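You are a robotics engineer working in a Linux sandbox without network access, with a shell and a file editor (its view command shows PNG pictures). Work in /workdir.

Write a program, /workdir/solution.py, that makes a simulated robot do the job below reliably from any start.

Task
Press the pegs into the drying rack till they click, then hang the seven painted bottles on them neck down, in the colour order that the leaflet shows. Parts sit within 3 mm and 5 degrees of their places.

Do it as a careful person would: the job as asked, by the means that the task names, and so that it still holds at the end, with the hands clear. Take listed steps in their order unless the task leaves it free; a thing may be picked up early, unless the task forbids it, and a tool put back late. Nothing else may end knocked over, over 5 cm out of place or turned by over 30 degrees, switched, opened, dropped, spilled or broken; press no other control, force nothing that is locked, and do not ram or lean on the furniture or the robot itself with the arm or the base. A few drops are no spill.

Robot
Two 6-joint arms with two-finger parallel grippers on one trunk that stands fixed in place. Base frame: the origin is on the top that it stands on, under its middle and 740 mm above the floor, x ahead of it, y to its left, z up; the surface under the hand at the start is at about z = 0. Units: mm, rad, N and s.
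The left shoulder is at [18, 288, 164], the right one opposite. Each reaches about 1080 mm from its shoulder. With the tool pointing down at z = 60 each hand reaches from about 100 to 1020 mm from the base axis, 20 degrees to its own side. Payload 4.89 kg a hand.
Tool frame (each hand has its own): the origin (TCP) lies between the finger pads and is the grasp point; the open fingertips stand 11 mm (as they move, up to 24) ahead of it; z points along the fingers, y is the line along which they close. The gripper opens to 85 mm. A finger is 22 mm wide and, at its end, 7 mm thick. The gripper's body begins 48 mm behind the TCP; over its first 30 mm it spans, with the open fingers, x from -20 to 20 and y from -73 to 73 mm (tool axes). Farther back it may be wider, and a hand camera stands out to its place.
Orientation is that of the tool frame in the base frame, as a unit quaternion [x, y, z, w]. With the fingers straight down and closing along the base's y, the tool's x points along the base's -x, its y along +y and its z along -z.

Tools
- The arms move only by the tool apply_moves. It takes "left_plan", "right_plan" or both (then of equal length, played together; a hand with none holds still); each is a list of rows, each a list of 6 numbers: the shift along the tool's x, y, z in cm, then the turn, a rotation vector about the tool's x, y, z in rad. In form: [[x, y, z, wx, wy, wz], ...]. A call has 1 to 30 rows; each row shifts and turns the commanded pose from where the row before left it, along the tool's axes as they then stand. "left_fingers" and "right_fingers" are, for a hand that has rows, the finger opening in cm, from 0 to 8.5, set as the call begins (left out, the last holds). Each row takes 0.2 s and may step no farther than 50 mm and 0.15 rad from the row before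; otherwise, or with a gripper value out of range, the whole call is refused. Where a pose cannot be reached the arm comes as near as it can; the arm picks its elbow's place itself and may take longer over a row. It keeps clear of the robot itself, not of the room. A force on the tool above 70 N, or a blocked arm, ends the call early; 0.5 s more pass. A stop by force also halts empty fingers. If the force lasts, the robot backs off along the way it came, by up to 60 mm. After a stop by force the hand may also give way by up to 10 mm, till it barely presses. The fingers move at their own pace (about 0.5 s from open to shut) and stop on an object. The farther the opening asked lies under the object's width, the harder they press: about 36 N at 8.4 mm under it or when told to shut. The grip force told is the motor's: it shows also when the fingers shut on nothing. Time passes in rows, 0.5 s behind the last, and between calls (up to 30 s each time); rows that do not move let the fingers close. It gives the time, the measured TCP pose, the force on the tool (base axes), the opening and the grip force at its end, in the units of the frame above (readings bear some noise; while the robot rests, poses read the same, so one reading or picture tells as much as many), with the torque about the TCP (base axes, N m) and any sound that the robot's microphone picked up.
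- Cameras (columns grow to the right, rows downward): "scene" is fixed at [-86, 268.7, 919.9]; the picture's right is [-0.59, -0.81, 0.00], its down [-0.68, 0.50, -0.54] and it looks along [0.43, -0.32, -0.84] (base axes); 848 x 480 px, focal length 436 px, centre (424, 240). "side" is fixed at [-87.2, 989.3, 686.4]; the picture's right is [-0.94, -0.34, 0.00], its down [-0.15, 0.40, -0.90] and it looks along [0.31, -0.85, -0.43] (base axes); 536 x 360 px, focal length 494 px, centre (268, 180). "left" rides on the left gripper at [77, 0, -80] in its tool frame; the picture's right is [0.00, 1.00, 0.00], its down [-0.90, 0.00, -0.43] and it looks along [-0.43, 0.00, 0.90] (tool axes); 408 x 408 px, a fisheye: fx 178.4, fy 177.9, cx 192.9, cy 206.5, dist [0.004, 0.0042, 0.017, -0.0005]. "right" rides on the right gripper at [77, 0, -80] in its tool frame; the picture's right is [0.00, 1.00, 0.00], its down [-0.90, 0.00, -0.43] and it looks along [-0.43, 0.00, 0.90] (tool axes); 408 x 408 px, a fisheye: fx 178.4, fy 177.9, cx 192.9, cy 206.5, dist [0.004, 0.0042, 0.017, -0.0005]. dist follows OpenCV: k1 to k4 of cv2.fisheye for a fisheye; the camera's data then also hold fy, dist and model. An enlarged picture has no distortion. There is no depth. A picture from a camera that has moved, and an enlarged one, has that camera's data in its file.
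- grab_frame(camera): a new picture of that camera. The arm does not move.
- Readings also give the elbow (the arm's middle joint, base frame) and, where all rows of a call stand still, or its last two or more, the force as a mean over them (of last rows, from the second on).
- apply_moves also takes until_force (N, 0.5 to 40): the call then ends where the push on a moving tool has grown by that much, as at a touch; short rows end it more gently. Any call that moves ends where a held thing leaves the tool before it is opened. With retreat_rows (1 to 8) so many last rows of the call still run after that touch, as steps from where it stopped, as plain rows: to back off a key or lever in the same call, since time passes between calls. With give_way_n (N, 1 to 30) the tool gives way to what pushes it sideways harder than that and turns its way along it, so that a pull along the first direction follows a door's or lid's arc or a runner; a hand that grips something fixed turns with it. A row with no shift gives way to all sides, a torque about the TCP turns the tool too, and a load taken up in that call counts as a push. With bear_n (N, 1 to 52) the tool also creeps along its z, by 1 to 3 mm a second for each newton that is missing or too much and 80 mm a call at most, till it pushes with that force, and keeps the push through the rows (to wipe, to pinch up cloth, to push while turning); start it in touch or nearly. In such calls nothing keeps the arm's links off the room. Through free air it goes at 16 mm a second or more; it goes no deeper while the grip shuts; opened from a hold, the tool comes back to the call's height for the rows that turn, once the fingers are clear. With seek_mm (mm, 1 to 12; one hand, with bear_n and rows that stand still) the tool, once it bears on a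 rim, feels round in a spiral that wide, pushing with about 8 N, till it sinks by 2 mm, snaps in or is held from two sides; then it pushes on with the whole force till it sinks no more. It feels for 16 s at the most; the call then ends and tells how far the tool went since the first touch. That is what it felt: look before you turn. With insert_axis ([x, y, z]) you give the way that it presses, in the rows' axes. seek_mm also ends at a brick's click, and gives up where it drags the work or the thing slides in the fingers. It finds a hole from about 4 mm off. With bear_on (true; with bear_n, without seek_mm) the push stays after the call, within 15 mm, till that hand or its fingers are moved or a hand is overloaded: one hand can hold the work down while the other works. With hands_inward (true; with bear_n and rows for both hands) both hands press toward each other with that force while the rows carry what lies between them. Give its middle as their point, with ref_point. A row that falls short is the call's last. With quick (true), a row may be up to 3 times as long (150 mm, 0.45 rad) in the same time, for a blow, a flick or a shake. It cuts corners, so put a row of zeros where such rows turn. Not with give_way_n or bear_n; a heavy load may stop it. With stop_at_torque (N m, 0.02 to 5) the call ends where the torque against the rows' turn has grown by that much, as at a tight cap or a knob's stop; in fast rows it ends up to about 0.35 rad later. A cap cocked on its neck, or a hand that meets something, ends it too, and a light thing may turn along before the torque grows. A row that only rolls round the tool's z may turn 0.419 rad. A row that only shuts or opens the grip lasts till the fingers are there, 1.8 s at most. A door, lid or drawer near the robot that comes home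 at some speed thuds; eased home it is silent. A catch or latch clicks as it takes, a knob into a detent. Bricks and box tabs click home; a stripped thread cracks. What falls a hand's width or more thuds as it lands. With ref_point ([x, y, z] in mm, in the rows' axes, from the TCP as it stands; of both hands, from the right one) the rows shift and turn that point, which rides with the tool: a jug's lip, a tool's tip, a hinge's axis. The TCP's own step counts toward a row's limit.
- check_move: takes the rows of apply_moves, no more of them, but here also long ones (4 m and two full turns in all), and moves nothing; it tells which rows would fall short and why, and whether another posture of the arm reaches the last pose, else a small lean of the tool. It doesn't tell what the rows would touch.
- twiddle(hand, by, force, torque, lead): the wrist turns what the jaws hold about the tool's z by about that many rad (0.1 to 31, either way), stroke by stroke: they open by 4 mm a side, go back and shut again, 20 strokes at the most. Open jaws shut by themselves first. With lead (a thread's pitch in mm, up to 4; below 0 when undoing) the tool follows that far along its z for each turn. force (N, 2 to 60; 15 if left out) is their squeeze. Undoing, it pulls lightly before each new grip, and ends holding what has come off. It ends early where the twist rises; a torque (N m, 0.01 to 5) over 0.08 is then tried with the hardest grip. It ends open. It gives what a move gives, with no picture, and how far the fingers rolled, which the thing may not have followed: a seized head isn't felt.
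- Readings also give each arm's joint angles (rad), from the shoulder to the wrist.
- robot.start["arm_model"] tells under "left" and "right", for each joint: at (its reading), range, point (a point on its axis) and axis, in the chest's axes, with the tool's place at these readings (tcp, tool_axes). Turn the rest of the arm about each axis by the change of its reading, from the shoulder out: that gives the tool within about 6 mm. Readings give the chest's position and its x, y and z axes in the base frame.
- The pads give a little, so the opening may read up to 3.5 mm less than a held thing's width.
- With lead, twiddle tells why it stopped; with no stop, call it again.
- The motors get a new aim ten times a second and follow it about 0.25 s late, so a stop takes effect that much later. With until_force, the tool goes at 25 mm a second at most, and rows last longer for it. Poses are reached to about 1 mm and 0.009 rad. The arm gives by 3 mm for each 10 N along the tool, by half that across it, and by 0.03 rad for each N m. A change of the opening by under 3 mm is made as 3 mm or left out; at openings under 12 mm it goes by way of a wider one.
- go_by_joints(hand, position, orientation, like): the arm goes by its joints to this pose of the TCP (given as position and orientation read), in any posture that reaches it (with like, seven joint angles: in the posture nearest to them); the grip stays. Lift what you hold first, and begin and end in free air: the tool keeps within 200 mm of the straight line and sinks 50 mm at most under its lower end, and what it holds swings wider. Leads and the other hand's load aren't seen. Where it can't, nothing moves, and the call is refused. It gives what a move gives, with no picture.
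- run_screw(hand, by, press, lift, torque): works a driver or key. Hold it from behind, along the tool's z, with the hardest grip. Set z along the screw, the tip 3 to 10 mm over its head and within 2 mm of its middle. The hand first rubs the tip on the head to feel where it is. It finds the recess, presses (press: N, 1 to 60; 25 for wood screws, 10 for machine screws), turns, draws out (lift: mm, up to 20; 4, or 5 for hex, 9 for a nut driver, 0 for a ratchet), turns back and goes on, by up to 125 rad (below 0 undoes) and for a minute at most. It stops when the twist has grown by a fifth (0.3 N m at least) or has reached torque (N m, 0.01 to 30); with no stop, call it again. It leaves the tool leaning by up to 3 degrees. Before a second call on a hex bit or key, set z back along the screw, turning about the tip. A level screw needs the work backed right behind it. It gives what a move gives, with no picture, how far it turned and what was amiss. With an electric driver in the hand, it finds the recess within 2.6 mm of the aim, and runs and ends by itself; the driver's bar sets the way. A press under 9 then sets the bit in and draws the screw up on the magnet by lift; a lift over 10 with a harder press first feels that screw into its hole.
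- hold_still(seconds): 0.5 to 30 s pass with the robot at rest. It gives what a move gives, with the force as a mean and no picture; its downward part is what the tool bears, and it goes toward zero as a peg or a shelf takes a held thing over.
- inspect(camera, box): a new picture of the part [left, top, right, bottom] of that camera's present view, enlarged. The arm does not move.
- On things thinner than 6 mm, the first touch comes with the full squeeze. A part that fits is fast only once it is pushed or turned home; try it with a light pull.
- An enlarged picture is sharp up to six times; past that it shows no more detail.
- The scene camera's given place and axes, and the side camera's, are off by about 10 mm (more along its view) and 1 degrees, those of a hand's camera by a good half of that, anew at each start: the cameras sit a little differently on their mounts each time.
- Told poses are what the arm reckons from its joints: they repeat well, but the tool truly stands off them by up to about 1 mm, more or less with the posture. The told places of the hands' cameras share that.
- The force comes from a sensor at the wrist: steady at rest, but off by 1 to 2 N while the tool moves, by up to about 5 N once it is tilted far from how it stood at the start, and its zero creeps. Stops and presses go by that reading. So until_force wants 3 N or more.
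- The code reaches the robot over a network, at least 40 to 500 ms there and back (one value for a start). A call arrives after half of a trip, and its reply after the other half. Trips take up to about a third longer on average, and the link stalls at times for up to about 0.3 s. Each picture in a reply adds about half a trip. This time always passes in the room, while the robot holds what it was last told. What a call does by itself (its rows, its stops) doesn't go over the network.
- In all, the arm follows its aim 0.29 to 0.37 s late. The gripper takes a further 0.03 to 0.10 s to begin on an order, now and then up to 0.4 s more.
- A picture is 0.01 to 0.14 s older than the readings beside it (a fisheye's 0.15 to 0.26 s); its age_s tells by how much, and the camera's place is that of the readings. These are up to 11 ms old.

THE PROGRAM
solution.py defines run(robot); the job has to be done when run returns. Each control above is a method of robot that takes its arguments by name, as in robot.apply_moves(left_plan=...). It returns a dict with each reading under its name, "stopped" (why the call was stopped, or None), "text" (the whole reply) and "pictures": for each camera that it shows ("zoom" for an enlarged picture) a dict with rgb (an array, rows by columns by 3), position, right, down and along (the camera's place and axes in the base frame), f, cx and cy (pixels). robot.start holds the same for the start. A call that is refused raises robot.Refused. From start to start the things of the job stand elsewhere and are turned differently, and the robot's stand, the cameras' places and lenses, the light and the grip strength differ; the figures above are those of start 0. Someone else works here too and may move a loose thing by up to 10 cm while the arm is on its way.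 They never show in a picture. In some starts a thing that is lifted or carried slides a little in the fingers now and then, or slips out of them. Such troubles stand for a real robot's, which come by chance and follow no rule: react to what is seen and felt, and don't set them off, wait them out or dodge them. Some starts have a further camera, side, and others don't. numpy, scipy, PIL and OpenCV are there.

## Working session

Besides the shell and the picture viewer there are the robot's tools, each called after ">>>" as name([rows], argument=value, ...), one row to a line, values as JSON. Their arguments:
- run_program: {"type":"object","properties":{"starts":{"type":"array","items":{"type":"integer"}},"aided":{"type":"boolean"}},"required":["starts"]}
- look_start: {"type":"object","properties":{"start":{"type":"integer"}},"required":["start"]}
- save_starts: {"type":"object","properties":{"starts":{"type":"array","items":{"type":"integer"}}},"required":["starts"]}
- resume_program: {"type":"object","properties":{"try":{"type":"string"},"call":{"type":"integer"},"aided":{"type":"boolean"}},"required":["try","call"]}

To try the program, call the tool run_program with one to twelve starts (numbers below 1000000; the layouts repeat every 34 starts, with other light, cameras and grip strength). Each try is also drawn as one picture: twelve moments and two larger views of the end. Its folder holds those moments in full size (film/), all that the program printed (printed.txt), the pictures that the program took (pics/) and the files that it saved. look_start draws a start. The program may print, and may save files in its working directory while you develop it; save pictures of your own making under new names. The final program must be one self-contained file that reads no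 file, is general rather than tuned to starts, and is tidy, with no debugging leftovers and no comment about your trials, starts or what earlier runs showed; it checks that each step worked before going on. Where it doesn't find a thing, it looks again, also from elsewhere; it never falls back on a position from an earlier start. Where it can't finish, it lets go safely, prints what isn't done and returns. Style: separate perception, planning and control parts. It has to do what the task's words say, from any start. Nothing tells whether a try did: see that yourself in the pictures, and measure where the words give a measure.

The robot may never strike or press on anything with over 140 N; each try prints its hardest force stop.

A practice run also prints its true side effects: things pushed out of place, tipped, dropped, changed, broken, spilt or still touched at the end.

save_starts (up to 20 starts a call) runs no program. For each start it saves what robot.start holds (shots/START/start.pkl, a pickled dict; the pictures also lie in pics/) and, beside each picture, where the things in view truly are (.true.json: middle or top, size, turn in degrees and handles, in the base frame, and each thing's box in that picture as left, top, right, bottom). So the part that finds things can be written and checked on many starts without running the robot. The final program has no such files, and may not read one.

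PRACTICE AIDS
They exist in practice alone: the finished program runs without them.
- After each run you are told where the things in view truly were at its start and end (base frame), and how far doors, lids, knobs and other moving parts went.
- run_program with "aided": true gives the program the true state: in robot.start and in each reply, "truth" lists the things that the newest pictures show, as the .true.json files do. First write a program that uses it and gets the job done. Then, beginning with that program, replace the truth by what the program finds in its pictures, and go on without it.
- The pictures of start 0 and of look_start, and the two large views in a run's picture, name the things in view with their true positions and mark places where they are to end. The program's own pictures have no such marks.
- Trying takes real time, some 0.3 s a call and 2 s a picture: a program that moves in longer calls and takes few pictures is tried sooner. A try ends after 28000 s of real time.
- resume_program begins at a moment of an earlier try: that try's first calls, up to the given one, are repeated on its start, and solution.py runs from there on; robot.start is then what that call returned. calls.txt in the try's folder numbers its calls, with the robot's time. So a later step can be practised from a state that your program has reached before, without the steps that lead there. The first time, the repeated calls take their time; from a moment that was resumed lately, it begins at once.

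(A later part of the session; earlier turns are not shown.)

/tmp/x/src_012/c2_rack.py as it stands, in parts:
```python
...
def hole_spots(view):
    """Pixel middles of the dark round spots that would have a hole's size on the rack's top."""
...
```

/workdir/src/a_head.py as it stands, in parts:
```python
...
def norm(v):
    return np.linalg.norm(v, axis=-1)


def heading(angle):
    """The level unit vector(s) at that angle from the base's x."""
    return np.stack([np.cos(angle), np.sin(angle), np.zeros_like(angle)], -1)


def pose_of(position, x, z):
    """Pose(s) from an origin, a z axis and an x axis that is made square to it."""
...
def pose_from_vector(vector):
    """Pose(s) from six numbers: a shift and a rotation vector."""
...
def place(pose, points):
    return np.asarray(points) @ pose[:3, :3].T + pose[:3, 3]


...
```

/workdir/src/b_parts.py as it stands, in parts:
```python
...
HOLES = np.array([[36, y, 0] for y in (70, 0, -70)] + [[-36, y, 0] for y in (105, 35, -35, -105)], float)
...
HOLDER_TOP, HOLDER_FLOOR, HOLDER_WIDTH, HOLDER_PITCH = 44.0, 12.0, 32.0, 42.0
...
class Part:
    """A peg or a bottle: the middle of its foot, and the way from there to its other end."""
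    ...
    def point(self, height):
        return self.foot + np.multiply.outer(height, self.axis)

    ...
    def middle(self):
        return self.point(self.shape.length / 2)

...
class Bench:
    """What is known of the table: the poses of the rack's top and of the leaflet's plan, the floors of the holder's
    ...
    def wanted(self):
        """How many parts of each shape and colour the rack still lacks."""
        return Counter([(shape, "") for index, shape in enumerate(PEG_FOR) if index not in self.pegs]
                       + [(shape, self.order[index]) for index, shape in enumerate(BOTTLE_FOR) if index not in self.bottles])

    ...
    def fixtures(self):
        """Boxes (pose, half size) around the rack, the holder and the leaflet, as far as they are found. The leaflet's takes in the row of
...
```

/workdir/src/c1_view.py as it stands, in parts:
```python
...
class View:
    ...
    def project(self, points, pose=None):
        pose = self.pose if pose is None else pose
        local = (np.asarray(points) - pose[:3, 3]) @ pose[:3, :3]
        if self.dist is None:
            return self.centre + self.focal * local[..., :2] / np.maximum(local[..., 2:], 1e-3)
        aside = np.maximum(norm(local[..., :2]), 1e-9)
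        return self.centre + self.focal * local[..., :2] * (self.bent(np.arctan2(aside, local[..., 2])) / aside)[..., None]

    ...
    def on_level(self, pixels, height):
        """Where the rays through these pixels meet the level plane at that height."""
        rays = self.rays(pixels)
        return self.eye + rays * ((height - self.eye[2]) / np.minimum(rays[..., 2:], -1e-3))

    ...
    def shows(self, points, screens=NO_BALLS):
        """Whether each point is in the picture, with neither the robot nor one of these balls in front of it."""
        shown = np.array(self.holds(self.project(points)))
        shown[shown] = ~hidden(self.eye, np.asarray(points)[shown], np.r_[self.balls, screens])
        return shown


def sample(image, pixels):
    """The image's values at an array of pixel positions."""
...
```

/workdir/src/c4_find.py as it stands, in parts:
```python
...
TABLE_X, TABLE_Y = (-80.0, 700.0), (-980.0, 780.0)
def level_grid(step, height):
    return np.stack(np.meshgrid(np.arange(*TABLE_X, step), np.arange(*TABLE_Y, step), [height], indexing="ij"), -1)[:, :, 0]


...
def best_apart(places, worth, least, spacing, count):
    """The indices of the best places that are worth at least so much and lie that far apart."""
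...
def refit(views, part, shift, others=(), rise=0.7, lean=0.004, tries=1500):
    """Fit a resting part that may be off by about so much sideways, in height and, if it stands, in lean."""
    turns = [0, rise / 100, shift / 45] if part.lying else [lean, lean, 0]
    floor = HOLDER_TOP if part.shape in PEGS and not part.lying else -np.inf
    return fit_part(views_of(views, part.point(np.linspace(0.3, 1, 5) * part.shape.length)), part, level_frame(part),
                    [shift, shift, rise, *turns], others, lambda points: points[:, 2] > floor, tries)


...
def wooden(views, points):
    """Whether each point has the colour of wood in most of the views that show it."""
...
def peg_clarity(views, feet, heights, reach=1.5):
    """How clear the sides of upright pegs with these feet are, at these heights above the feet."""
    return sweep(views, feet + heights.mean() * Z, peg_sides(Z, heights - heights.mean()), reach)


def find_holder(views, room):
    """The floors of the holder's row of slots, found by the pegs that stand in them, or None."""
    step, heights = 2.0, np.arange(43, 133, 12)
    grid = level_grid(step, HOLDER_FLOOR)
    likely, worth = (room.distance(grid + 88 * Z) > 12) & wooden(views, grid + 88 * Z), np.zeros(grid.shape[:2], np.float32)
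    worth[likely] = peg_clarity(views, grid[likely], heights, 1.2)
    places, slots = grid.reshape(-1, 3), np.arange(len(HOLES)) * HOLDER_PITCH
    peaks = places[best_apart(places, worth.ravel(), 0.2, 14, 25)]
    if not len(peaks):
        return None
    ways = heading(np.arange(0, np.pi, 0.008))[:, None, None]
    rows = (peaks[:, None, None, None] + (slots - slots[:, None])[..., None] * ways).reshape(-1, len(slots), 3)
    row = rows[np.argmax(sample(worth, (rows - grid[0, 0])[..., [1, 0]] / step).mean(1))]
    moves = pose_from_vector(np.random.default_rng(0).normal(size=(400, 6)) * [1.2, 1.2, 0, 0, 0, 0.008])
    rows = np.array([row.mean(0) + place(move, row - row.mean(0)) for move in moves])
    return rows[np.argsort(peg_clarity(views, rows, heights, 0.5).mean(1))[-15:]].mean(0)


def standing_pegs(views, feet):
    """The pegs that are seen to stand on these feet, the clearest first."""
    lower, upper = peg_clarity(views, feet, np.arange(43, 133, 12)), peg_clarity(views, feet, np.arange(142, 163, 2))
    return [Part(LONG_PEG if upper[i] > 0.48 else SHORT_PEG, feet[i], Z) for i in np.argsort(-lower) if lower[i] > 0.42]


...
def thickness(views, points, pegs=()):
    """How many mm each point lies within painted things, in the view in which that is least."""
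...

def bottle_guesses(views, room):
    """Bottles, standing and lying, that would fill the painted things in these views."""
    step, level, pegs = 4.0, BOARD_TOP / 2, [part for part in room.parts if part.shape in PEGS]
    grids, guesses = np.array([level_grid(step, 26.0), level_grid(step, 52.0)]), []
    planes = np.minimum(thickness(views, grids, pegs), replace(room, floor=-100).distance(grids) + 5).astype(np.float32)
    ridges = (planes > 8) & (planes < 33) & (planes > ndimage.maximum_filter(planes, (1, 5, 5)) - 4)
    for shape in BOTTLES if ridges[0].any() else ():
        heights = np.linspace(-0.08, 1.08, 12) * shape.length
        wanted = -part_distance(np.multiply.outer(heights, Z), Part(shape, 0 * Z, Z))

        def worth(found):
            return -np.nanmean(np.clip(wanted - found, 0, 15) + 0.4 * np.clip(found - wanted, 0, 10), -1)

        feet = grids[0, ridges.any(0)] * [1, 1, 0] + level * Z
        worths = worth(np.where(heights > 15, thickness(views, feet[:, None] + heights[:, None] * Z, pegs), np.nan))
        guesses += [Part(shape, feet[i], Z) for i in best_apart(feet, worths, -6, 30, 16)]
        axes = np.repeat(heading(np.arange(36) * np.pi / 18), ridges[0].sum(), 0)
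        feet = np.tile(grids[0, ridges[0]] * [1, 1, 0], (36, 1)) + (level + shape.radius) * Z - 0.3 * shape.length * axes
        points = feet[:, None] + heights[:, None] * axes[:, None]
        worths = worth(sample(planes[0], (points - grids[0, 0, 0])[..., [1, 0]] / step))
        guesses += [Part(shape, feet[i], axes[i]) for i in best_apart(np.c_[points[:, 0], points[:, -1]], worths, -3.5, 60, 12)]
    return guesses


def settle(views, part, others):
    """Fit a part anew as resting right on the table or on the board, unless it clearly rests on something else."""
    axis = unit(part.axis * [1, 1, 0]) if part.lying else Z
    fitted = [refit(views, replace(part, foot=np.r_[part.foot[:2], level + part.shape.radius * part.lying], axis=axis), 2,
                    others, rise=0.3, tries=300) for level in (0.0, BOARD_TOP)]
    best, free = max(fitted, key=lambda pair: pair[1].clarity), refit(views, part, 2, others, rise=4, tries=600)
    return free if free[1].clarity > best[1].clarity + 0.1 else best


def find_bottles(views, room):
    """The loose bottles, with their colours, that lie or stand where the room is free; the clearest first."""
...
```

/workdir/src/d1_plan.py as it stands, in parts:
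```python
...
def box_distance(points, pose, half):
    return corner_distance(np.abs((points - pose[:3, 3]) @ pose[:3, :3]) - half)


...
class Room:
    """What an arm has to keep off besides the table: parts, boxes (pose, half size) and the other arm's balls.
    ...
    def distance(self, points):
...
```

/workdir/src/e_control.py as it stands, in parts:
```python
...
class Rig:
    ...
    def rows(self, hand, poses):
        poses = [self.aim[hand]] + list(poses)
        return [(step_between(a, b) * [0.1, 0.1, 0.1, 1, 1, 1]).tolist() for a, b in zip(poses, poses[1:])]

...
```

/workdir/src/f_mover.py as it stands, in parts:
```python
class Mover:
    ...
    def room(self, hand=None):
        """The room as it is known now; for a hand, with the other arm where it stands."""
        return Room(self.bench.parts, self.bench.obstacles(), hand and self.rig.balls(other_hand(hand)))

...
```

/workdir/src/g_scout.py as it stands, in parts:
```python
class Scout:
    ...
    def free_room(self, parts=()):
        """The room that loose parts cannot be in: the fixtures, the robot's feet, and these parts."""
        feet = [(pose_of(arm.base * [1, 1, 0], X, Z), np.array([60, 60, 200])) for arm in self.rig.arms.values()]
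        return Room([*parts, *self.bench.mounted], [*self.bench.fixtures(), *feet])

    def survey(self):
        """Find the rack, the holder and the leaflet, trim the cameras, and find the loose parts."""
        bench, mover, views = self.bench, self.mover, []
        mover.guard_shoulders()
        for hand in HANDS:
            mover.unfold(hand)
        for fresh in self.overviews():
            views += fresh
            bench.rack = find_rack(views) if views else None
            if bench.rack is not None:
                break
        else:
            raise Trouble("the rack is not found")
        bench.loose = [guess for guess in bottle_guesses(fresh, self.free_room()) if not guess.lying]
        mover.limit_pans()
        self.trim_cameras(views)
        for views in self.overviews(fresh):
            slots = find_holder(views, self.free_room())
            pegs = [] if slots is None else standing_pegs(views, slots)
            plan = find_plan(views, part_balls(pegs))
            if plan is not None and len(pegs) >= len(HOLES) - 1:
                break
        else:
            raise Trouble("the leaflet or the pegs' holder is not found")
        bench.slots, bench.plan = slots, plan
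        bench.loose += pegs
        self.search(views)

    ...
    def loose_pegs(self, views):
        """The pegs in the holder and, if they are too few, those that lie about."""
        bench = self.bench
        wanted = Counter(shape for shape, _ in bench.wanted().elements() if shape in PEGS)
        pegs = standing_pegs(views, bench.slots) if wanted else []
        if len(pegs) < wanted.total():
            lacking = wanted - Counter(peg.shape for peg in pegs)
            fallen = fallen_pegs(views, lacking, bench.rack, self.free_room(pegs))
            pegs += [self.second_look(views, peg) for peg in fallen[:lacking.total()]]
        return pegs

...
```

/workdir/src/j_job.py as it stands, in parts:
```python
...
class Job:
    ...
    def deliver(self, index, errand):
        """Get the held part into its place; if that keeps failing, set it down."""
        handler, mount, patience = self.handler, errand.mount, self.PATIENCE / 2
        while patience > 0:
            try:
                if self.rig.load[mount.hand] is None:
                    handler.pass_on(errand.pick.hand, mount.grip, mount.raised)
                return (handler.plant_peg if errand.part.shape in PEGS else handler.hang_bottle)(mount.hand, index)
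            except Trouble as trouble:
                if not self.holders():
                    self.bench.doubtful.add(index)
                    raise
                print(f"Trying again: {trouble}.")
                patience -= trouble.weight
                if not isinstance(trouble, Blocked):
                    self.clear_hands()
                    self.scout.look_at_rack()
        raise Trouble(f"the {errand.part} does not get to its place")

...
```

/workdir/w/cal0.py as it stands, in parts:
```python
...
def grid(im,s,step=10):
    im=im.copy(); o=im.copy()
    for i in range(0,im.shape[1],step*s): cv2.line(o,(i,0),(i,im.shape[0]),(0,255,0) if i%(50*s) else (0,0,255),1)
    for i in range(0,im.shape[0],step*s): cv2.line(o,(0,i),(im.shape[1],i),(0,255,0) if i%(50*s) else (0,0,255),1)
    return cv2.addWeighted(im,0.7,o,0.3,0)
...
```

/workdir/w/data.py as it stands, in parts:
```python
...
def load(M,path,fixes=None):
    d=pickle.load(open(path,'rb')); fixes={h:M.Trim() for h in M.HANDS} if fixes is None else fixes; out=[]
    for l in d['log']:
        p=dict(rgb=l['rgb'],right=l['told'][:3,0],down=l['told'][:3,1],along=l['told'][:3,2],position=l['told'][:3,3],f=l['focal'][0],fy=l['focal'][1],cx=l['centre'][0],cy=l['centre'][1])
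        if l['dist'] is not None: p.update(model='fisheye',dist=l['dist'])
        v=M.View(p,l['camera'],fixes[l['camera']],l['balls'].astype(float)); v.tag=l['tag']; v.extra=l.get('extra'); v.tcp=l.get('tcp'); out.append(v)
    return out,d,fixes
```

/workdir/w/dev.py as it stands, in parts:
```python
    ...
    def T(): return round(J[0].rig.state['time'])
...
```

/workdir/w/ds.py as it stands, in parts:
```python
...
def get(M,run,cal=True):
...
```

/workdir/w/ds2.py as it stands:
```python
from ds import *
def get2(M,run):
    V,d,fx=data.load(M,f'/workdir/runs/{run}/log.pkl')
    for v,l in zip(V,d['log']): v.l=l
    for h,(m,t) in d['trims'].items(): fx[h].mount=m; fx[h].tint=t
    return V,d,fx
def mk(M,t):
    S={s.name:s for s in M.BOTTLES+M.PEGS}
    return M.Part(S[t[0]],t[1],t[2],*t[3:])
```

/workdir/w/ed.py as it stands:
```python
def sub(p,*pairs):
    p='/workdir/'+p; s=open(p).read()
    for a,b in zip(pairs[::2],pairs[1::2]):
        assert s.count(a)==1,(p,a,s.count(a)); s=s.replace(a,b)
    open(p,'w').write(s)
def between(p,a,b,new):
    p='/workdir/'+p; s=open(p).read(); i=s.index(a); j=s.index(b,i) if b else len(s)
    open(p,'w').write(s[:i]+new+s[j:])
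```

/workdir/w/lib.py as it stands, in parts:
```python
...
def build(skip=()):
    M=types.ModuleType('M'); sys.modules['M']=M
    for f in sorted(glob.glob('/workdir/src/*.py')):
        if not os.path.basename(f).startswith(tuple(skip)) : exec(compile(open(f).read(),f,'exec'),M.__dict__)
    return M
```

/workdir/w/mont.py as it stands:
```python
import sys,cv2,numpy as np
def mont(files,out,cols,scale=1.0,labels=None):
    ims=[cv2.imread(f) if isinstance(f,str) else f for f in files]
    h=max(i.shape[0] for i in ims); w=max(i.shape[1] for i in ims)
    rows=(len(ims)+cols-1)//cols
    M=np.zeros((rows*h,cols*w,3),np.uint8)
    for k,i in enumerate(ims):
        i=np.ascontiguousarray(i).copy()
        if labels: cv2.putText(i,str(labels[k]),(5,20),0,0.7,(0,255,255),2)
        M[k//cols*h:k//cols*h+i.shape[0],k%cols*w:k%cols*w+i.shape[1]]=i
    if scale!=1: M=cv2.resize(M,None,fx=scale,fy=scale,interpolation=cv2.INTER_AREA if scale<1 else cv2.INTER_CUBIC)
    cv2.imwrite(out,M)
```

```bash
cd /workdir/w; cat > q27.py <<'E'
from ds2 import *
import sys,cv2,os
M=build(); ims=[]
if os.environ.get('HOOK'): exec(open(os.environ['HOOK']).read())
for run,ks,xy in (('014_start112',(2,),(535,-238)),('015_start125',(0,),(524,-710)),('015_start103',(0,),(527,-118)),('015_start127',(0,),(487,-388)),('013_start115',(0,),(539,-180)),('013_start75',(0,),(537,-270)),('014_start117',(1,2),(539,-281))):
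  p=M.Part(M.CORDIAL,np.array([*xy,0.]),M.Z)
  V,d,fx=get2(M,run); T=[v for v in V if v.tag=='tile']
  feet=[(M.pose_of([60,y,0],M.X,M.Z),np.array([60,60,200])) for y in (420,-420)]
  B=M.Bench(d['rack'],d['plan'],d['slots'])
  for k in ks:
    W=T[24*k:24*k+24]; P=M.standing_pegs(W,B.slots); room=M.Room(P,B.fixtures()+feet)
    A=M.bottle_guesses(W,room)
    print(run,k,' thick',M.thickness(W,p.point(np.linspace(-10,140,12)),P).round(),room.distance(p.point(np.linspace(20,120,4))).round(),len([g for g in A if not g.lying and g.shape is M.CORDIAL]))
    G=[g for g in A if M.norm(g.middle-p.middle)<60 and g.shape is M.CORDIAL]
    for g in G:
        s,f=M.refit(W,g,5,P,rise=4,tries=600); print('  ',g,g.lying,g.middle.round(),s.middle.round(),round(f.clarity,2),round(f.seen,2))
    s,f=M.settle(W,p,P); print('   true',s.middle.round(),round(f.clarity,2),round(f.seen,2))
E
python q27.py
```

```text
014_start112 2  thick [ 7. 10. 11. 13. 17. 23. 24. 17. 11.  9. 12.  3.] [20. 53. 71. 71.] 16
   true [ 536. -239.   65.] 0.8 2.63
015_start125 0  thick [ 4.  5.  5. 22. 24. 23. 23. 18. 12.  9. 11.  4.] [20. 53. 73. 82.] 16
   true [ 523. -710.   65.] 0.77 0.98
015_start103 0  thick [ 4. 13. 22. 22. 18. 18. 19. 20. 15. 11. 13.  6.] [20. 52. 63. 63.] 16
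   true [ 527. -119.   65.] 0.63 1.87
015_start127 0  thick [ 2. -1.  6. 14. 23. 24. 25. 20. 12. 10. 12.  6.] [20. 53. 74. 74.] 16
   true [ 487. -388.   65.] 0.76 2.83
013_start115 0  thick [ 7.  6.  9. 14. 19. 24. 24. 19. 14. 11. 12.  4.] [20. 53. 76. 77.] 16
   true [ 539. -180.   65.] 0.76 1.92
013_start75 0  thick [ 8. 16. 23. 24. 24. 24. 25. 20. 13. 11. 12.  2.] [20. 53. 74. 74.] 16
   true [ 538. -270.   65.] 0.79 2.97
014_start117 1  thick [ 9. 15. 15. 16. 16. 26. 27. 24.  0.  0.  0.  0.] [20. 53. 76. 76.] 16
   true [ 538. -282.   65.] 0.87 0.52
014_start117 2  thick [10. 10. 10. 13. 17. 22. 24. 18. 12. 10. 12.  3.] [20. 53. 76. 76.] 16
   true [ 539. -281.   65.] 0.83 3.04
```

```bash
cd /workdir/w; cat > h7.py <<'E'
s=open('/workdir/src/c4_find.py').read(); s=s[s.index('def bottle_guesses'):s.index('def settle')]
exec(s.replace("worths, -6, 30, 16","worths, -6, 30, 100"),M.__dict__)
E
cat > h8.py <<'E'
s=open('/workdir/src/c4_find.py').read(); s=s[s.index('def bottle_guesses'):s.index('def settle')]
exec(s.replace("worths, -6, 30, 16","worths, -6, 30, 100").replace("wanted, 0, 10)","wanted, 0, 20)"),M.__dict__)
E
(HOOK=h7.py python q27.py > o_old.txt &); HOOK=h8.py python q27.py > o_new.txt; sleep 5; cut -c1-140 o_old.txt | grep -v true; echo; cut -c1-140 o_new.txt | grep -v true
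```

```text
014_start112 2  thick [ 7. 10. 11. 13. 17. 23. 24. 17. 11.  9. 12.  3.] [20. 53. 71. 71.] 55
   cordial bottle False [ 540. -240.   70.] [ 536. -239.   64.] 0.82 2.63
015_start125 0  thick [ 4.  5.  5. 22. 24. 23. 23. 18. 12.  9. 11.  4.] [20. 53. 73. 82.] 49
   cordial bottle False [ 528. -716.   70.] [ 524. -711.   64.] 0.77 0.98
015_start103 0  thick [ 4. 13. 22. 22. 18. 18. 19. 20. 15. 11. 13.  6.] [20. 52. 63. 63.] 41
   cordial bottle False [ 524. -120.   70.] [ 526. -118.   69.] 0.69 1.91
015_start127 0  thick [ 2. -1.  6. 14. 23. 24. 25. 20. 12. 10. 12.  6.] [20. 53. 74. 74.] 63
   cordial bottle False [ 488. -392.   70.] [ 488. -388.   64.] 0.75 2.83
013_start115 0  thick [ 7.  6.  9. 14. 19. 24. 24. 19. 14. 11. 12.  4.] [20. 53. 76. 77.] 43
   cordial bottle False [ 540. -180.   70.] [ 540. -180.   63.] 0.77 1.92
013_start75 0  thick [ 8. 16. 23. 24. 24. 24. 25. 20. 13. 11. 12.  2.] [20. 53. 74. 74.] 45
   cordial bottle False [ 540. -268.   70.] [ 538. -270.   64.] 0.78 2.97
014_start117 1  thick [ 9. 15. 15. 16. 16. 26. 27. 24.  0.  0.  0.  0.] [20. 53. 76. 76.] 42
   cordial bottle False [ 532. -276.   70.] [ 537. -280.   68.] 0.85 0.54
014_start117 2  thick [10. 10. 10. 13. 17. 22. 24. 18. 12. 10. 12.  3.] [20. 53. 76. 76.] 51
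   cordial bottle False [ 540. -280.   70.] [ 539. -281.   65.] 0.83 3.03

014_start112 2  thick [ 7. 10. 11. 13. 17. 23. 24. 17. 11.  9. 12.  3.] [20. 53. 71. 71.] 37
   cordial bottle False [ 540. -240.   70.] [ 536. -239.   64.] 0.82 2.63
015_start125 0  thick [ 4.  5.  5. 22. 24. 23. 23. 18. 12.  9. 11.  4.] [20. 53. 73. 82.] 42
   cordial bottle False [ 528. -716.   70.] [ 524. -711.   64.] 0.77 0.98
015_start103 0  thick [ 4. 13. 22. 22. 18. 18. 19. 20. 15. 11. 13.  6.] [20. 52. 63. 63.] 32
   cordial bottle False [ 528. -120.   70.] [ 527. -119.   68.] 0.7 2.15
015_start127 0  thick [ 2. -1.  6. 14. 23. 24. 25. 20. 12. 10. 12.  6.] [20. 53. 74. 74.] 43
   cordial bottle False [ 488. -392.   70.] [ 488. -388.   64.] 0.75 2.83
013_start115 0  thick [ 7.  6.  9. 14. 19. 24. 24. 19. 14. 11. 12.  4.] [20. 53. 76. 77.] 34
   cordial bottle False [ 540. -180.   70.] [ 540. -180.   63.] 0.77 1.92
013_start75 0  thick [ 8. 16. 23. 24. 24. 24. 25. 20. 13. 11. 12.  2.] [20. 53. 74. 74.] 40
   cordial bottle False [ 540. -268.   70.] [ 538. -270.   64.] 0.78 2.97
014_start117 1  thick [ 9. 15. 15. 16. 16. 26. 27. 24.  0.  0.  0.  0.] [20. 53. 76. 76.] 32
   cordial bottle False [ 532. -276.   70.] [ 537. -280.   68.] 0.85 0.54
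014_start117 2  thick [10. 10. 10. 13. 17. 22. 24. 18. 12. 10. 12.  3.] [20. 53. 76. 76.] 34
   cordial bottle False [ 540. -280.   70.] [ 539. -281.   65.] 0.83 3.03
```

```bash
cd /workdir/w; cat > q28.py <<'E'
from ds2 import *
from mont import mont
import sys,cv2,os
M=build(); ims=[]
exec(open('h8.py').read())
for run in ('015_start125','015_start103','015_start127','013_start75'):
    V,d,fx=get2(M,run); W=[v for v in V if v.tag=='tile'][:24]
    feet=[(M.pose_of([60,y,0],M.X,M.Z),np.array([60,60,200])) for y in (420,-420)]
    B=M.Bench(d['rack'],d['plan'],d['slots']); P=M.standing_pegs(W,B.slots)
    g=M.level_grid(2,26.); im=np.zeros(g.shape[:2]+(3,),np.uint8)
    for v in W:
        s=v.shows(g); im[s]=M.sample(v.rgb,v.project(g[s]))[:,::-1]
    t=time.process_time(); A=M.bottle_guesses(W,M.Room(P,B.fixtures()+feet)); t1=time.process_time(); F=M.find_bottles(W,M.Room(P,B.fixtures()+feet)); print(len(A),len(F),t1-t,time.process_time()-t1)
    px=lambda p:(int((p[1]-M.TABLE_Y[0])/2),int((p[0]-M.TABLE_X[0])/2))
    for a in A:
        if a.lying: cv2.line(im,px(a.foot),px(a.end),(255,0,0),1)
        else: cv2.circle(im,px(a.foot),10 if a.shape is M.CORDIAL else 6,(0,0,255),1)
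    ims.append(im[::-1,::-1])
mont(ims,'/workdir/pics/a.png',2,1)
E
python q28.py
```

```text
107 7 3.144967918 16.599397346
89 7 2.8704529900000004 12.427890247
115 7 2.973376260000002 16.702492246
106 7 2.659311070000001 13.890375544999998
```

View /workdir/pics/a.png

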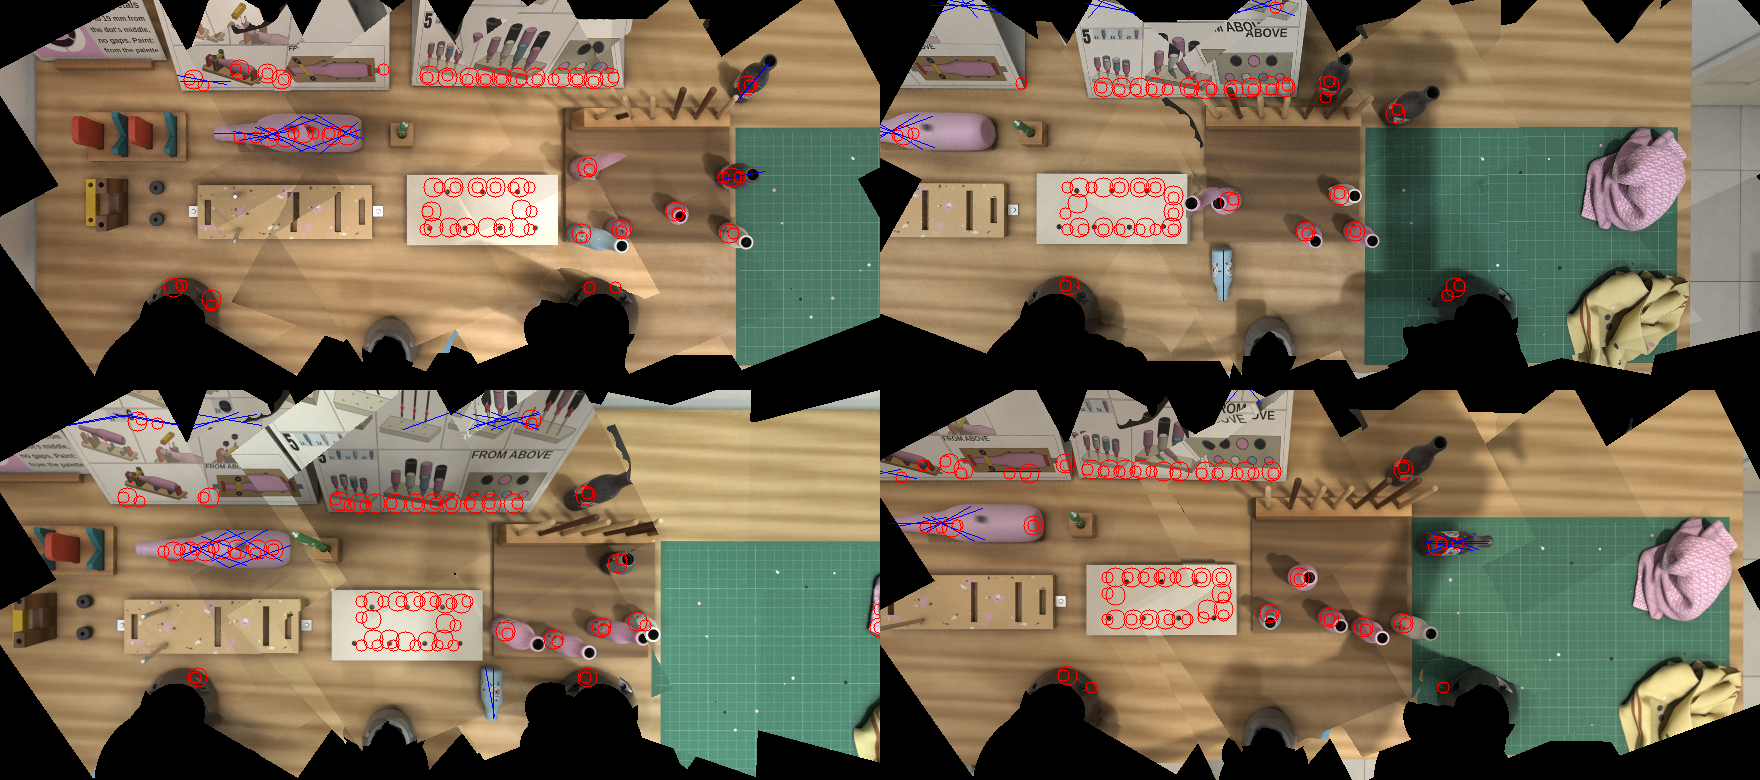

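```bash
cd /workdir/w; python - <<'E'
from ed import *
sub('src/c4_find.py',"replace(room, floor=-100).distance(grids) + 5)","replace(room, floor=-100).distance(grids[0]) + 5)","worths, -6, 30, 16","worths, -6, 30, 40","wanted, 0, 10)","wanted, 0, 14)","worths, -3.5, 60, 12","worths, -3.5, 60, 20")
E
export OMP_NUM_THREADS=1 OPENBLAS_NUM_THREADS=1; (timeout 900 python q25.py 014_start11 014_start12 014_start10 013 > o_old.txt 2>&1 &) ; timeout 570 python q25.py 015 > o_new.txt 2>&1; sleep 200; cat o_old.txt; echo; cat o_new.txt
```

```text
013_start115 7 | 7 | 7
013_start38 7 -m[138, -310, 20] | 7 | 0 | 0
013_start68 7 | 0 | 0 | 0
013_start73 7
013_start75 7 | 2
013_start89 7 | 0 | 0 | 0
014_start103 7
014_start112 7 | 7 -c[535, -238, 65] | 7
014_start113 7 | 5 | 3
014_start114 7
014_start117 7 | 7 -c[539, -281, 65] | 7 | 1
014_start118 7
014_start120 7 | 7
014_start121 7
014_start122 7 | 4
014_start125 7 | 7 -c[524, -710, 65] | 7 | 4
[201, 4, 0]

015_start103 7 | 3
015_start111 7
015_start120 7 | 3
015_start121 7
015_start124 7
015_start125 7 | 7 -c[524, -710, 65] -c[344, -679, 74] +c[346, -685, 65] | 7 | 7
015_start126 7 | 7
015_start127 7
015_start128 7
015_start130 7
015_start131 7
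015_start133 7
[118, 2, 1]
```

```bash
cd /workdir; grep -h -E '^(Setback|Trying|Stopping)' runs/01[1-5]*/out.txt | sed -E 's/(black|pink|white|blue) //' | cut -c1-90 | sort | uniq -c | sort -rn; grep -l -E 'no longer|not seen in its place|missed' runs/01[1-5]*/out.txt
```

```text
     46 Setback: no part that is wanted next is in reach.
      8 Trying again: the long peg does not go into its hole.
      8 Trying again: the cordial bottle does not go over its peg.
      8 Setback: the long peg does not click home.
      5 Stopping: there were too many setbacks in a row.
      4 Setback: there is no free way for the left arm.
      4 Setback: the mini bottle has left the right hand.
      4 Setback: the cordial bottle has left the right hand.
      3 Trying again: there is no free way for the right arm.
      3 Stopping: there were too many setbacks.
      2 Trying again: the short peg does not go into its hole.
      2 Stopping: the leaflet's colour order cannot be read.
      2 Setback: the cordial bottle does not get to its place.
      1 Trying again: the hole is not seen in its place.
      1 Setback: the mini bottle is no longer in its place.
      1 Setback: the mini bottle has left the left hand.
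      1 Setback: the long peg is not seen in its place.
      1 Setback: the long peg has left the right hand.
      1 Setback: the long peg does not get to its place.
      1 Setback: the cordial bottle is not seen in its place.
      1 Setback: the cordial bottle has left the left hand.
runs/011_start48/out.txt
runs/011_start64/out.txt
runs/012_start76/out.txt
runs/012_start81/out.txt
runs/014_start120/out.txt
runs/015_start125/out.txt
```

```bash
cd /workdir/w; cat > q29.py <<'E'
# which things were moved by somebody else: resting places in the logged truth that were not there at first
import sys,glob,pickle,numpy as np
for f in sorted(glob.glob('/workdir/runs/01[1-5]*/log.pkl')):
    d=pickle.load(open(f,'rb')); seen={}; out=[]
    for l in d['log']:
        for t in l.get('truth') or []:
            c=np.array(t['centre'],float); n=t['name']
            if any(np.linalg.norm(c-np.array(T[:3,3]))<170 for T in l.get('tcps',{}).values()): continue
            if d['rack'] is not None and n!='drying rack' and abs(c[0]-d['rack'][0,3])<60 and abs(c[1]-d['rack'][1,3])<130: continue
            if not any(np.linalg.norm(c-o)<12 for o in seen.get(n,[])):
                seen.setdefault(n,[]).append(c)
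                if l['time']>60 and c[2]<120 and ('peg' in n or 'mini' in n or 'cordial' in n or n in('drying rack','bottle board')): out.append(f"{l['time']:.0f} {n} {c.round().astype(int).tolist()}")
    if out: print(f.split('/')[-2],out[:5])
E
python q29.py
```

```text
Traceback (most recent call last):
  File "/workdir/w/q29.py", line 9, in <module>
    if d['rack'] is not None and n!='drying rack' and abs(c[0]-d['rack'][0,3])<60 and abs(c[1]-d['rack'][1,3])<130: continue
       ~^^^^^^^^
KeyError: 'rack'
```

```bash
cd /workdir/w; sed -i 's/01\[1-5\]/01[2-5]/' q29.py; python q29.py; grep -n -B3 -A3 -E 'no longer|not seen in its place' ../runs/012_start76/out.txt ../runs/012_start81/out.txt ../runs/011_start48/out.txt ../runs/011_start64/out.txt | cut -c1-260 | head -50
```

```text
012_start70 ['725 cordial bottle [316, 64, 74]']
012_start76 ['322 long peg [191, -124, 12]']
012_start81 ['236 long peg [313, 417, 33]', '284 long peg [398, 333, 5]', '589 cordial bottle [450, 281, 24]', '589 long peg [254, 421, 32]', '589 long peg [400, 420, 5]']
014_start113 ['891 mini bottle [147, -3, 20]']
014_start120 ['204 long peg [316, 385, 90]', '378 mini bottle [358, 59, 29]', '378 drying rack [264, 244, 37]', '443 long peg [361, 252, 96]', '443 drying rack [286, 223, 20]']
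014_start125 ['998 cordial bottle [307, -810, 24]']
../runs/012_start76/out.txt-42-Setback: the long peg does not get to its place.
../runs/012_start76/out.txt-43-315 feel short [ 2.  -0.5 11.4] F [0.4 0.2 0.5]
../runs/012_start76/out.txt-44-319 next_errand ==== 2 long peg [ 282. -140.   86.] right 143 [ 0.  0. -1.] > right [ 0.  0. -1.]
../runs/012_start76/out.txt:45:Setback: the long peg is not seen in its place.
../runs/012_start76/out.txt-46-432 search ['black', 'pink', 'black', 'pink', 'white', 'blue', 'pink'] missing [('long peg', '')] [('pink cordial bottle', [328.0, -31.0, 74.0], ''), ('black cordial bottle', [380.0, -353.0, 65.0], ''), ('black cordial bottle', [
../runs/012_start76/out.txt-47-432 next_errand ==== 3 short peg [ 460. -251.   80.] right 113 [ 0.  0. -1.] > right [ 0.  0. -1.]
../runs/012_start76/out.txt-48-447 confirm c0.80/1.0 [-0.8  0.5  0.1] err [-1.2  1.  -0.4] tilt 0.0/0
--
../runs/012_start81/out.txt-101-957 sight_place c0.73/1.0 [-0.3 -0.3  0. ]
../runs/012_start81/out.txt-102-966 feel short [-0.7  0.4  8.9] F [-0.4  0.2  0.5]
../runs/012_start81/out.txt-103-970 next_errand ==== 6 pink mini bottle [ 141. -206.   20.] left 46 [-0.9  0.  -0.3] > right [0. 0. 1.]
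../runs/012_start81/out.txt:104:Setback: the pink mini bottle is no longer in its place.
../runs/012_start81/out.txt-105-1038 search ['black', 'pink', 'black', 'pink', 'white', 'blue', 'pink'] missing [] [('pink mini bottle', [121.0, -151.0, 20.0], 'L')]
../runs/012_start81/out.txt-106-1038 next_errand ==== 6 pink mini bottle [ 121. -151.   20.] right 46 [-0.9  0.  -0.3] > left [0. 0. 1.]
../runs/012_start81/out.txt-107-1044 confirm c0.87/1.0 [-0.6 -0.5  0.5] err [0.3 0.9 0.7] tilt 90.0/90
```

```bash
cd /workdir/w; python - <<'E'
from ed import *
sub('src/c4_find.py','''def find_holder(views, room):
    """The floors of the holder's row of slots, found by the pegs that stand in them, or None."""''','''def find_holder(views, room, before=None):
    """The floors of the holder's row of slots, found by the pegs that stand in them, or None. Where few pegs are
    left, the row is taken to lie as near as can be to where it was before."""''',
'''    row = rows[np.argmax(sample(worth, (rows - grid[0, 0])[..., [1, 0]] / step).mean(1))]
''','''    worths = sample(worth, (rows - grid[0, 0])[..., [1, 0]] / step) - (0 if before is None else norm(rows - before) / 1500)
    row = rows[np.argmax(worths.mean(1))]
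''')
sub('src/g_scout.py','''        """The pegs in the holder and, if they are too few, those that lie about."""''','''        """The pegs in the holder. If they are too few, the holder may have shifted, or some lie about."""''',
'''        if len(pegs) < wanted.total():
            lacking''','''        slots = find_holder(views, self.free_room(), bench.slots) if len(pegs) < wanted.total() else None
        if slots is not None and len(standing := standing_pegs(views, slots)) > len(pegs):
            bench.slots, pegs = slots, standing
        if len(pegs) < wanted.total():
            lacking''')
sub('src/j_job.py','''    except Trouble as trouble:
        print(f"Stopping: {trouble}.")''','''    except Exception as error:
        print(f"Stopping: {error}.")''')
E
cat > q30.py <<'E'
from ds2 import *
import sys,glob,time,os
M=build(); rnd=np.random.default_rng(1)
for run in ('015_start125','014_start120','012_start76','012_start81','015_start126','013_start115'):
    V,d,fx=get2(M,run); groups=[]; last=-2
    for i,v in enumerate(V):
        if v.tag=='tile':
            if i!=last+1 or len(groups[-1])==24: groups.append([])
            groups[-1].append(v); last=i
    feet=[(M.pose_of([60,y,0],M.X,M.Z),np.array([60,60,200])) for y in (420,-420)]
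    for W in groups[:5]:
        mounted=[mk(M,t) for t in W[0].l['parts'] if M.box_distance(mk(M,t).middle,d['rack'],np.array([70,150,200]))<0]
        P=M.standing_pegs(W,d['slots']); out=[]
        for s in (0,8,60):
            old=d['slots']+s*M.heading(rnd.uniform(0,6.28)); B=M.Bench(d['rack'],d['plan'],old); t=time.process_time()
            S=M.find_holder(W,M.Room(mounted,B.fixtures()+feet),old)
            Q=M.standing_pegs(W,S) if S is not None else []
            out.append((len(Q),sum(any(M.norm(q.middle-p.middle)<2.5 for p in P) for q in Q),None if S is None else round(M.norm(S-d['slots']).max())))
        print(run,len(P),out,round(time.process_time()-t),flush=True)
E
python --version; python q30.py
```

```text
Python 3.13.15
015_start125 7 [(7, 7, 0), (7, 7, 0), (7, 7, 0)] 5
015_start125 7 [(7, 7, 1), (7, 7, 1), (7, 7, 1)] 6
015_start125 6 [(6, 6, 0), (6, 6, 0), (6, 6, 0)] 6
015_start125 1 [(2, 0, 176), (2, 0, 176), (2, 0, 209)] 5
015_start125 1 [(2, 0, 203), (2, 0, 203), (1, 0, 173)] 6
014_start120 7 [(7, 7, 0), (7, 7, 0), (7, 7, 0)] 5
014_start120 4 [(4, 4, 2), (4, 4, 2), (4, 4, 2)] 5
012_start76 7 [(7, 7, 0), (7, 7, 0), (7, 7, 0)] 5
012_start76 4 [(4, 4, 1), (4, 4, 1), (4, 4, 1)] 5
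012_start76 4 [(4, 4, 2), (4, 4, 2), (4, 4, 2)] 5
012_start76 4 [(4, 4, 1), (4, 4, 1), (4, 4, 1)] 5
012_start76 0 [(1, 0, 138), (1, 0, 138), (1, 0, 138)] 5
012_start81 7 [(7, 7, 0), (7, 7, 0), (7, 7, 0)] 5
012_start81 7 [(7, 7, 0), (7, 7, 0), (7, 7, 0)] 5
012_start81 7 [(7, 7, 1), (7, 7, 1), (7, 7, 1)] 5
012_start81 0 [(1, 0, 122), (1, 0, 122), (1, 0, 119)] 4
012_start81 0 [(3, 0, 191), (3, 0, 191), (3, 0, 191)] 5
015_start126 7 [(7, 7, 0), (7, 7, 0), (7, 7, 0)] 5
015_start126 0 [(1, 0, 155), (1, 0, 155), (1, 0, 178)] 5
013_start115 7 [(7, 7, 0), (7, 7, 0), (7, 7, 0)] 5
013_start115 7 [(7, 7, 1), (7, 7, 1), (7, 7, 1)] 5
013_start115 7 [(7, 7, 1), (7, 7, 1), (7, 7, 1)] 5
```

```bash
cd /workdir/w; python - <<'E'
from ed import *
between('src/c4_find.py','def find_holder','def standing_pegs','''def find_holder(views, room):
    """The floors of the holder's row of slots, found by the pegs in them and the holes of the empty ones, or None."""
    step, heights = 2.0, np.arange(43, 133, 12)
    grid = level_grid(step, HOLDER_FLOOR)
    likely, worth = (room.distance(grid + 88 * Z) > 12) & wooden(views, grid + 88 * Z), np.zeros(grid.shape[:2], np.float32)
    worth[likely] = peg_clarity(views, grid[likely], heights, 1.2)
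    for view in views:
        for x, y, _ in np.rint((view.on_level(hole_spots(view), HOLDER_TOP) - grid[0, 0]) / step).astype(int).tolist():
            cv2.circle(worth, (y, x), 1, 0.55, -1)
    places, slots = grid.reshape(-1, 3), np.arange(len(HOLES)) * HOLDER_PITCH
    peaks = places[best_apart(places, worth.ravel(), 0.2, 14, 25)]
    ways = heading(np.arange(0, np.pi, 0.008))[:, None, None]
    rows = (peaks[:, None, None, None] + (slots - slots[:, None])[..., None] * ways).reshape(-1, len(slots), 3)
    worths = sample(worth, (rows - grid[0, 0])[..., [1, 0]] / step).mean(1)
    if worths.max(initial=0) < 0.4:
        return None
    row = rows[np.argmax(worths)]
    moves = pose_from_vector(np.random.default_rng(0).normal(size=(400, 6)) * [1.2, 1.2, 0, 0, 0, 0.008])
    rows = np.array([row.mean(0) + place(move, row - row.mean(0)) for move in moves])
    return rows[np.argsort(peg_clarity(views, rows, heights, 0.5).mean(1))[-15:]].mean(0)


''')
sub('src/g_scout.py','self.free_room(), bench.slots) if','self.free_room()) if')
E
cat > q30.py <<'E'
from ds2 import *
import sys,glob,time,os
M=build(); rnd=np.random.default_rng(1)
s=open('/workdir/src/c4_find.py').read(); s=s[s.index('def find_holder'):s.index('def standing_pegs')]
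exec(s.replace("    if worths.max","    global LAST; LAST=worths.max(), worths[norm(rows.mean(1)-rows[np.argmax(worths)].mean(0))>100].max()\n    if worths.max"),M.__dict__)
for run in sys.argv[1:]:
    V,d,fx=get2(M,run); groups=[]; last=-2; out=[]
    for i,v in enumerate(V):
        if v.tag=='tile':
            if i!=last+1 or len(groups[-1])==24: groups.append([])
            groups[-1].append(v); last=i
    feet=[(M.pose_of([60,y,0],M.X,M.Z),np.array([60,60,200])) for y in (420,-420)]
    for W in groups[:5]:
        mounted=[mk(M,t) for t in W[0].l['parts'] if M.box_distance(mk(M,t).middle,d['rack'],np.array([70,150,200]))<0]
        P=M.standing_pegs(W,d['slots']); B=M.Bench(d['rack'],d['plan'],None)
        S=M.find_holder(W,M.Room(mounted,B.fixtures()+feet))
        Q=M.standing_pegs(W,S) if S is not None else []
        out.append(f'{len(P)}:{len(Q)}/{sum(any(M.norm(q.middle-p.middle)<2.5 for p in P) for q in Q)} d{None if S is None else round(M.norm(S-d["slots"]).max())} w{M.LAST[0]:.2f}/{M.LAST[1]:.2f}')
    print(run,' | '.join(out),flush=True)
E
(python q30.py 015_start103 015_start111 015_start120 015_start121 015_start124 015_start127 015_start128 015_start130 015_start131 015_start133 014_start112 014_start117 014_start113 > o_old.txt &); python q30.py 015_start125 014_start120 012_start76 012_start81 015_start126 013_start115 013_start38 013_start68; sleep 10; cat o_old.txt
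```

```text
015_start125 7:7/7 d0 w0.70/0.48 | 7:7/7 d2 w0.54/0.36 | 6:6/6 d0 w0.59/0.42 | 1:1/1 d3 w0.56/0.43 | 1:1/1 d3 w0.56/0.40
014_start120 7:7/7 d0 w0.66/0.55 | 4:1/0 d950 w0.59/0.52
012_start76 7:7/7 d0 w0.72/0.49 | 4:7/0 d678 w0.61/0.57 | 4:4/4 d2 w0.56/0.35 | 4:4/4 d1 w0.58/0.36 | 0:0/0 d5 w0.55/0.44
012_start81 7:7/7 d0 w0.71/0.46 | 7:7/7 d0 w0.70/0.43 | 7:7/7 d1 w0.64/0.43 | 0:0/0 d2 w0.55/0.40 | 0:0/0 d2 w0.55/0.43
015_start126 7:7/7 d0 w0.65/0.56 | 0:0/0 d1 w0.55/0.35
013_start115 7:7/7 d0 w0.71/0.47 | 7:7/7 d1 w0.62/0.40 | 7:7/7 d1 w0.76/0.50
013_start38 7:7/7 d0 w0.64/0.41 | 7:7/5 d3 w0.58/0.38 | 0:0/0 d6 w0.54/0.38 | 0:0/0 d8 w0.55/0.43 | 0:0/0 d8 w0.55/0.38
013_start68 7:7/7 d0 w0.68/0.49 | 0:0/0 d4 w0.55/0.36 | 0:0/0 d3 w0.55/0.49 | 0:0/0 d4 w0.55/0.39 | 0:0/0 d5 w0.55/0.40
015_start103 7:7/7 d0 w0.69/0.45 | 0:4/0 d802 w0.56/0.55
015_start111 7:7/7 d0 w0.61/0.42
015_start120 7:7/7 d0 w0.67/0.55 | 0:0/0 d5 w0.55/0.36
015_start121 7:7/7 d0 w0.67/0.43
015_start124 7:7/7 d0 w0.72/0.46
015_start127 7:7/7 d0 w0.60/0.40
015_start128 7:7/7 d0 w0.70/0.61
015_start130 7:7/7 d0 w0.66/0.47
015_start131 7:7/7 d0 w0.62/0.49
015_start133 7:7/7 d0 w0.63/0.39
014_start112 7:7/7 d0 w0.67/0.53 | 7:7/7 d0 w0.71/0.43 | 7:7/7 d1 w0.66/0.42
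014_start117 7:7/7 d0 w0.74/0.45 | 7:7/7 d1 w0.67/0.41 | 7:7/7 d0 w0.67/0.43 | 0:0/0 d6 w0.55/0.35
014_start113 7:7/7 d0 w0.67/0.49 | 0:0/0 d3 w0.54/0.34 | 0:0/0 d2 w0.55/0.36
```

```bash
cd /workdir/w; cat > q31.py <<'E'
from ds2 import *
from mont import mont
import sys,glob,time,os
M=build(); ims=[]
for run,k in (('014_start120',1),('012_start76',1),('015_start103',1),('015_start128',0),('015_start126',0)):
    V,d,fx=get2(M,run); W=[v for v in V if v.tag=='tile'][24*k:24*k+24]
    feet=[(M.pose_of([60,y,0],M.X,M.Z),np.array([60,60,200])) for y in (420,-420)]
    mounted=[mk(M,t) for t in W[0].l['parts'] if M.box_distance(mk(M,t).middle,d['rack'],np.array([70,150,200]))<0]
    B=M.Bench(d['rack'],d['plan'],None); box=(M.pose_of(d['slots'].mean(0),M.X,M.Z),np.array([90,220,300]))
    S=M.find_holder(W,M.Room(mounted,B.fixtures()+feet+[box]*(k==0))); print(run,S[[0,-1]].round(),M.peg_clarity(W,S,np.arange(43,133,12)))
    for v in sorted(W,key=lambda v:-v.shows(S+88*M.Z).sum())[:2]:
        im=np.ascontiguousarray(v.rgb[...,::-1])
        for s in S:
            a,b=np.clip(v.project([s+35*M.Z,s+135*M.Z]),-999,999).astype(int).tolist(); cv2.circle(im,a,2,(0,0,255),-1); cv2.circle(im,b,2,(255,0,0),-1)
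        ims.append(im)
mont(ims,'/workdir/pics/a.png',4,1)
E
python q31.py
```

```text
014_start120 [[ 230.  771.   12.]
 [ 229. 1023.   12.]] [0.59 0.4  0.   0.   0.   0.   0.  ]
012_start76 [[335. 416.  12.]
 [335. 668.  12.]] [0.51 0.65 0.66 0.67 0.71 0.71 0.63]
015_start103 [[340. 640.  12.]
 [340. 892.  12.]] [0.59 0.59 0.56 0.59 0.41 0.   0.  ]
015_start128 [[336. 344.  12.]
 [336. 596.  12.]] [0.65 0.58 0.66 0.66 0.7  0.68 0.64]
015_start126 [[335.  40.  12.]
 [337. 292.  12.]] [0.6  0.6  0.69 0.7  0.56 0.5  0.49]
```

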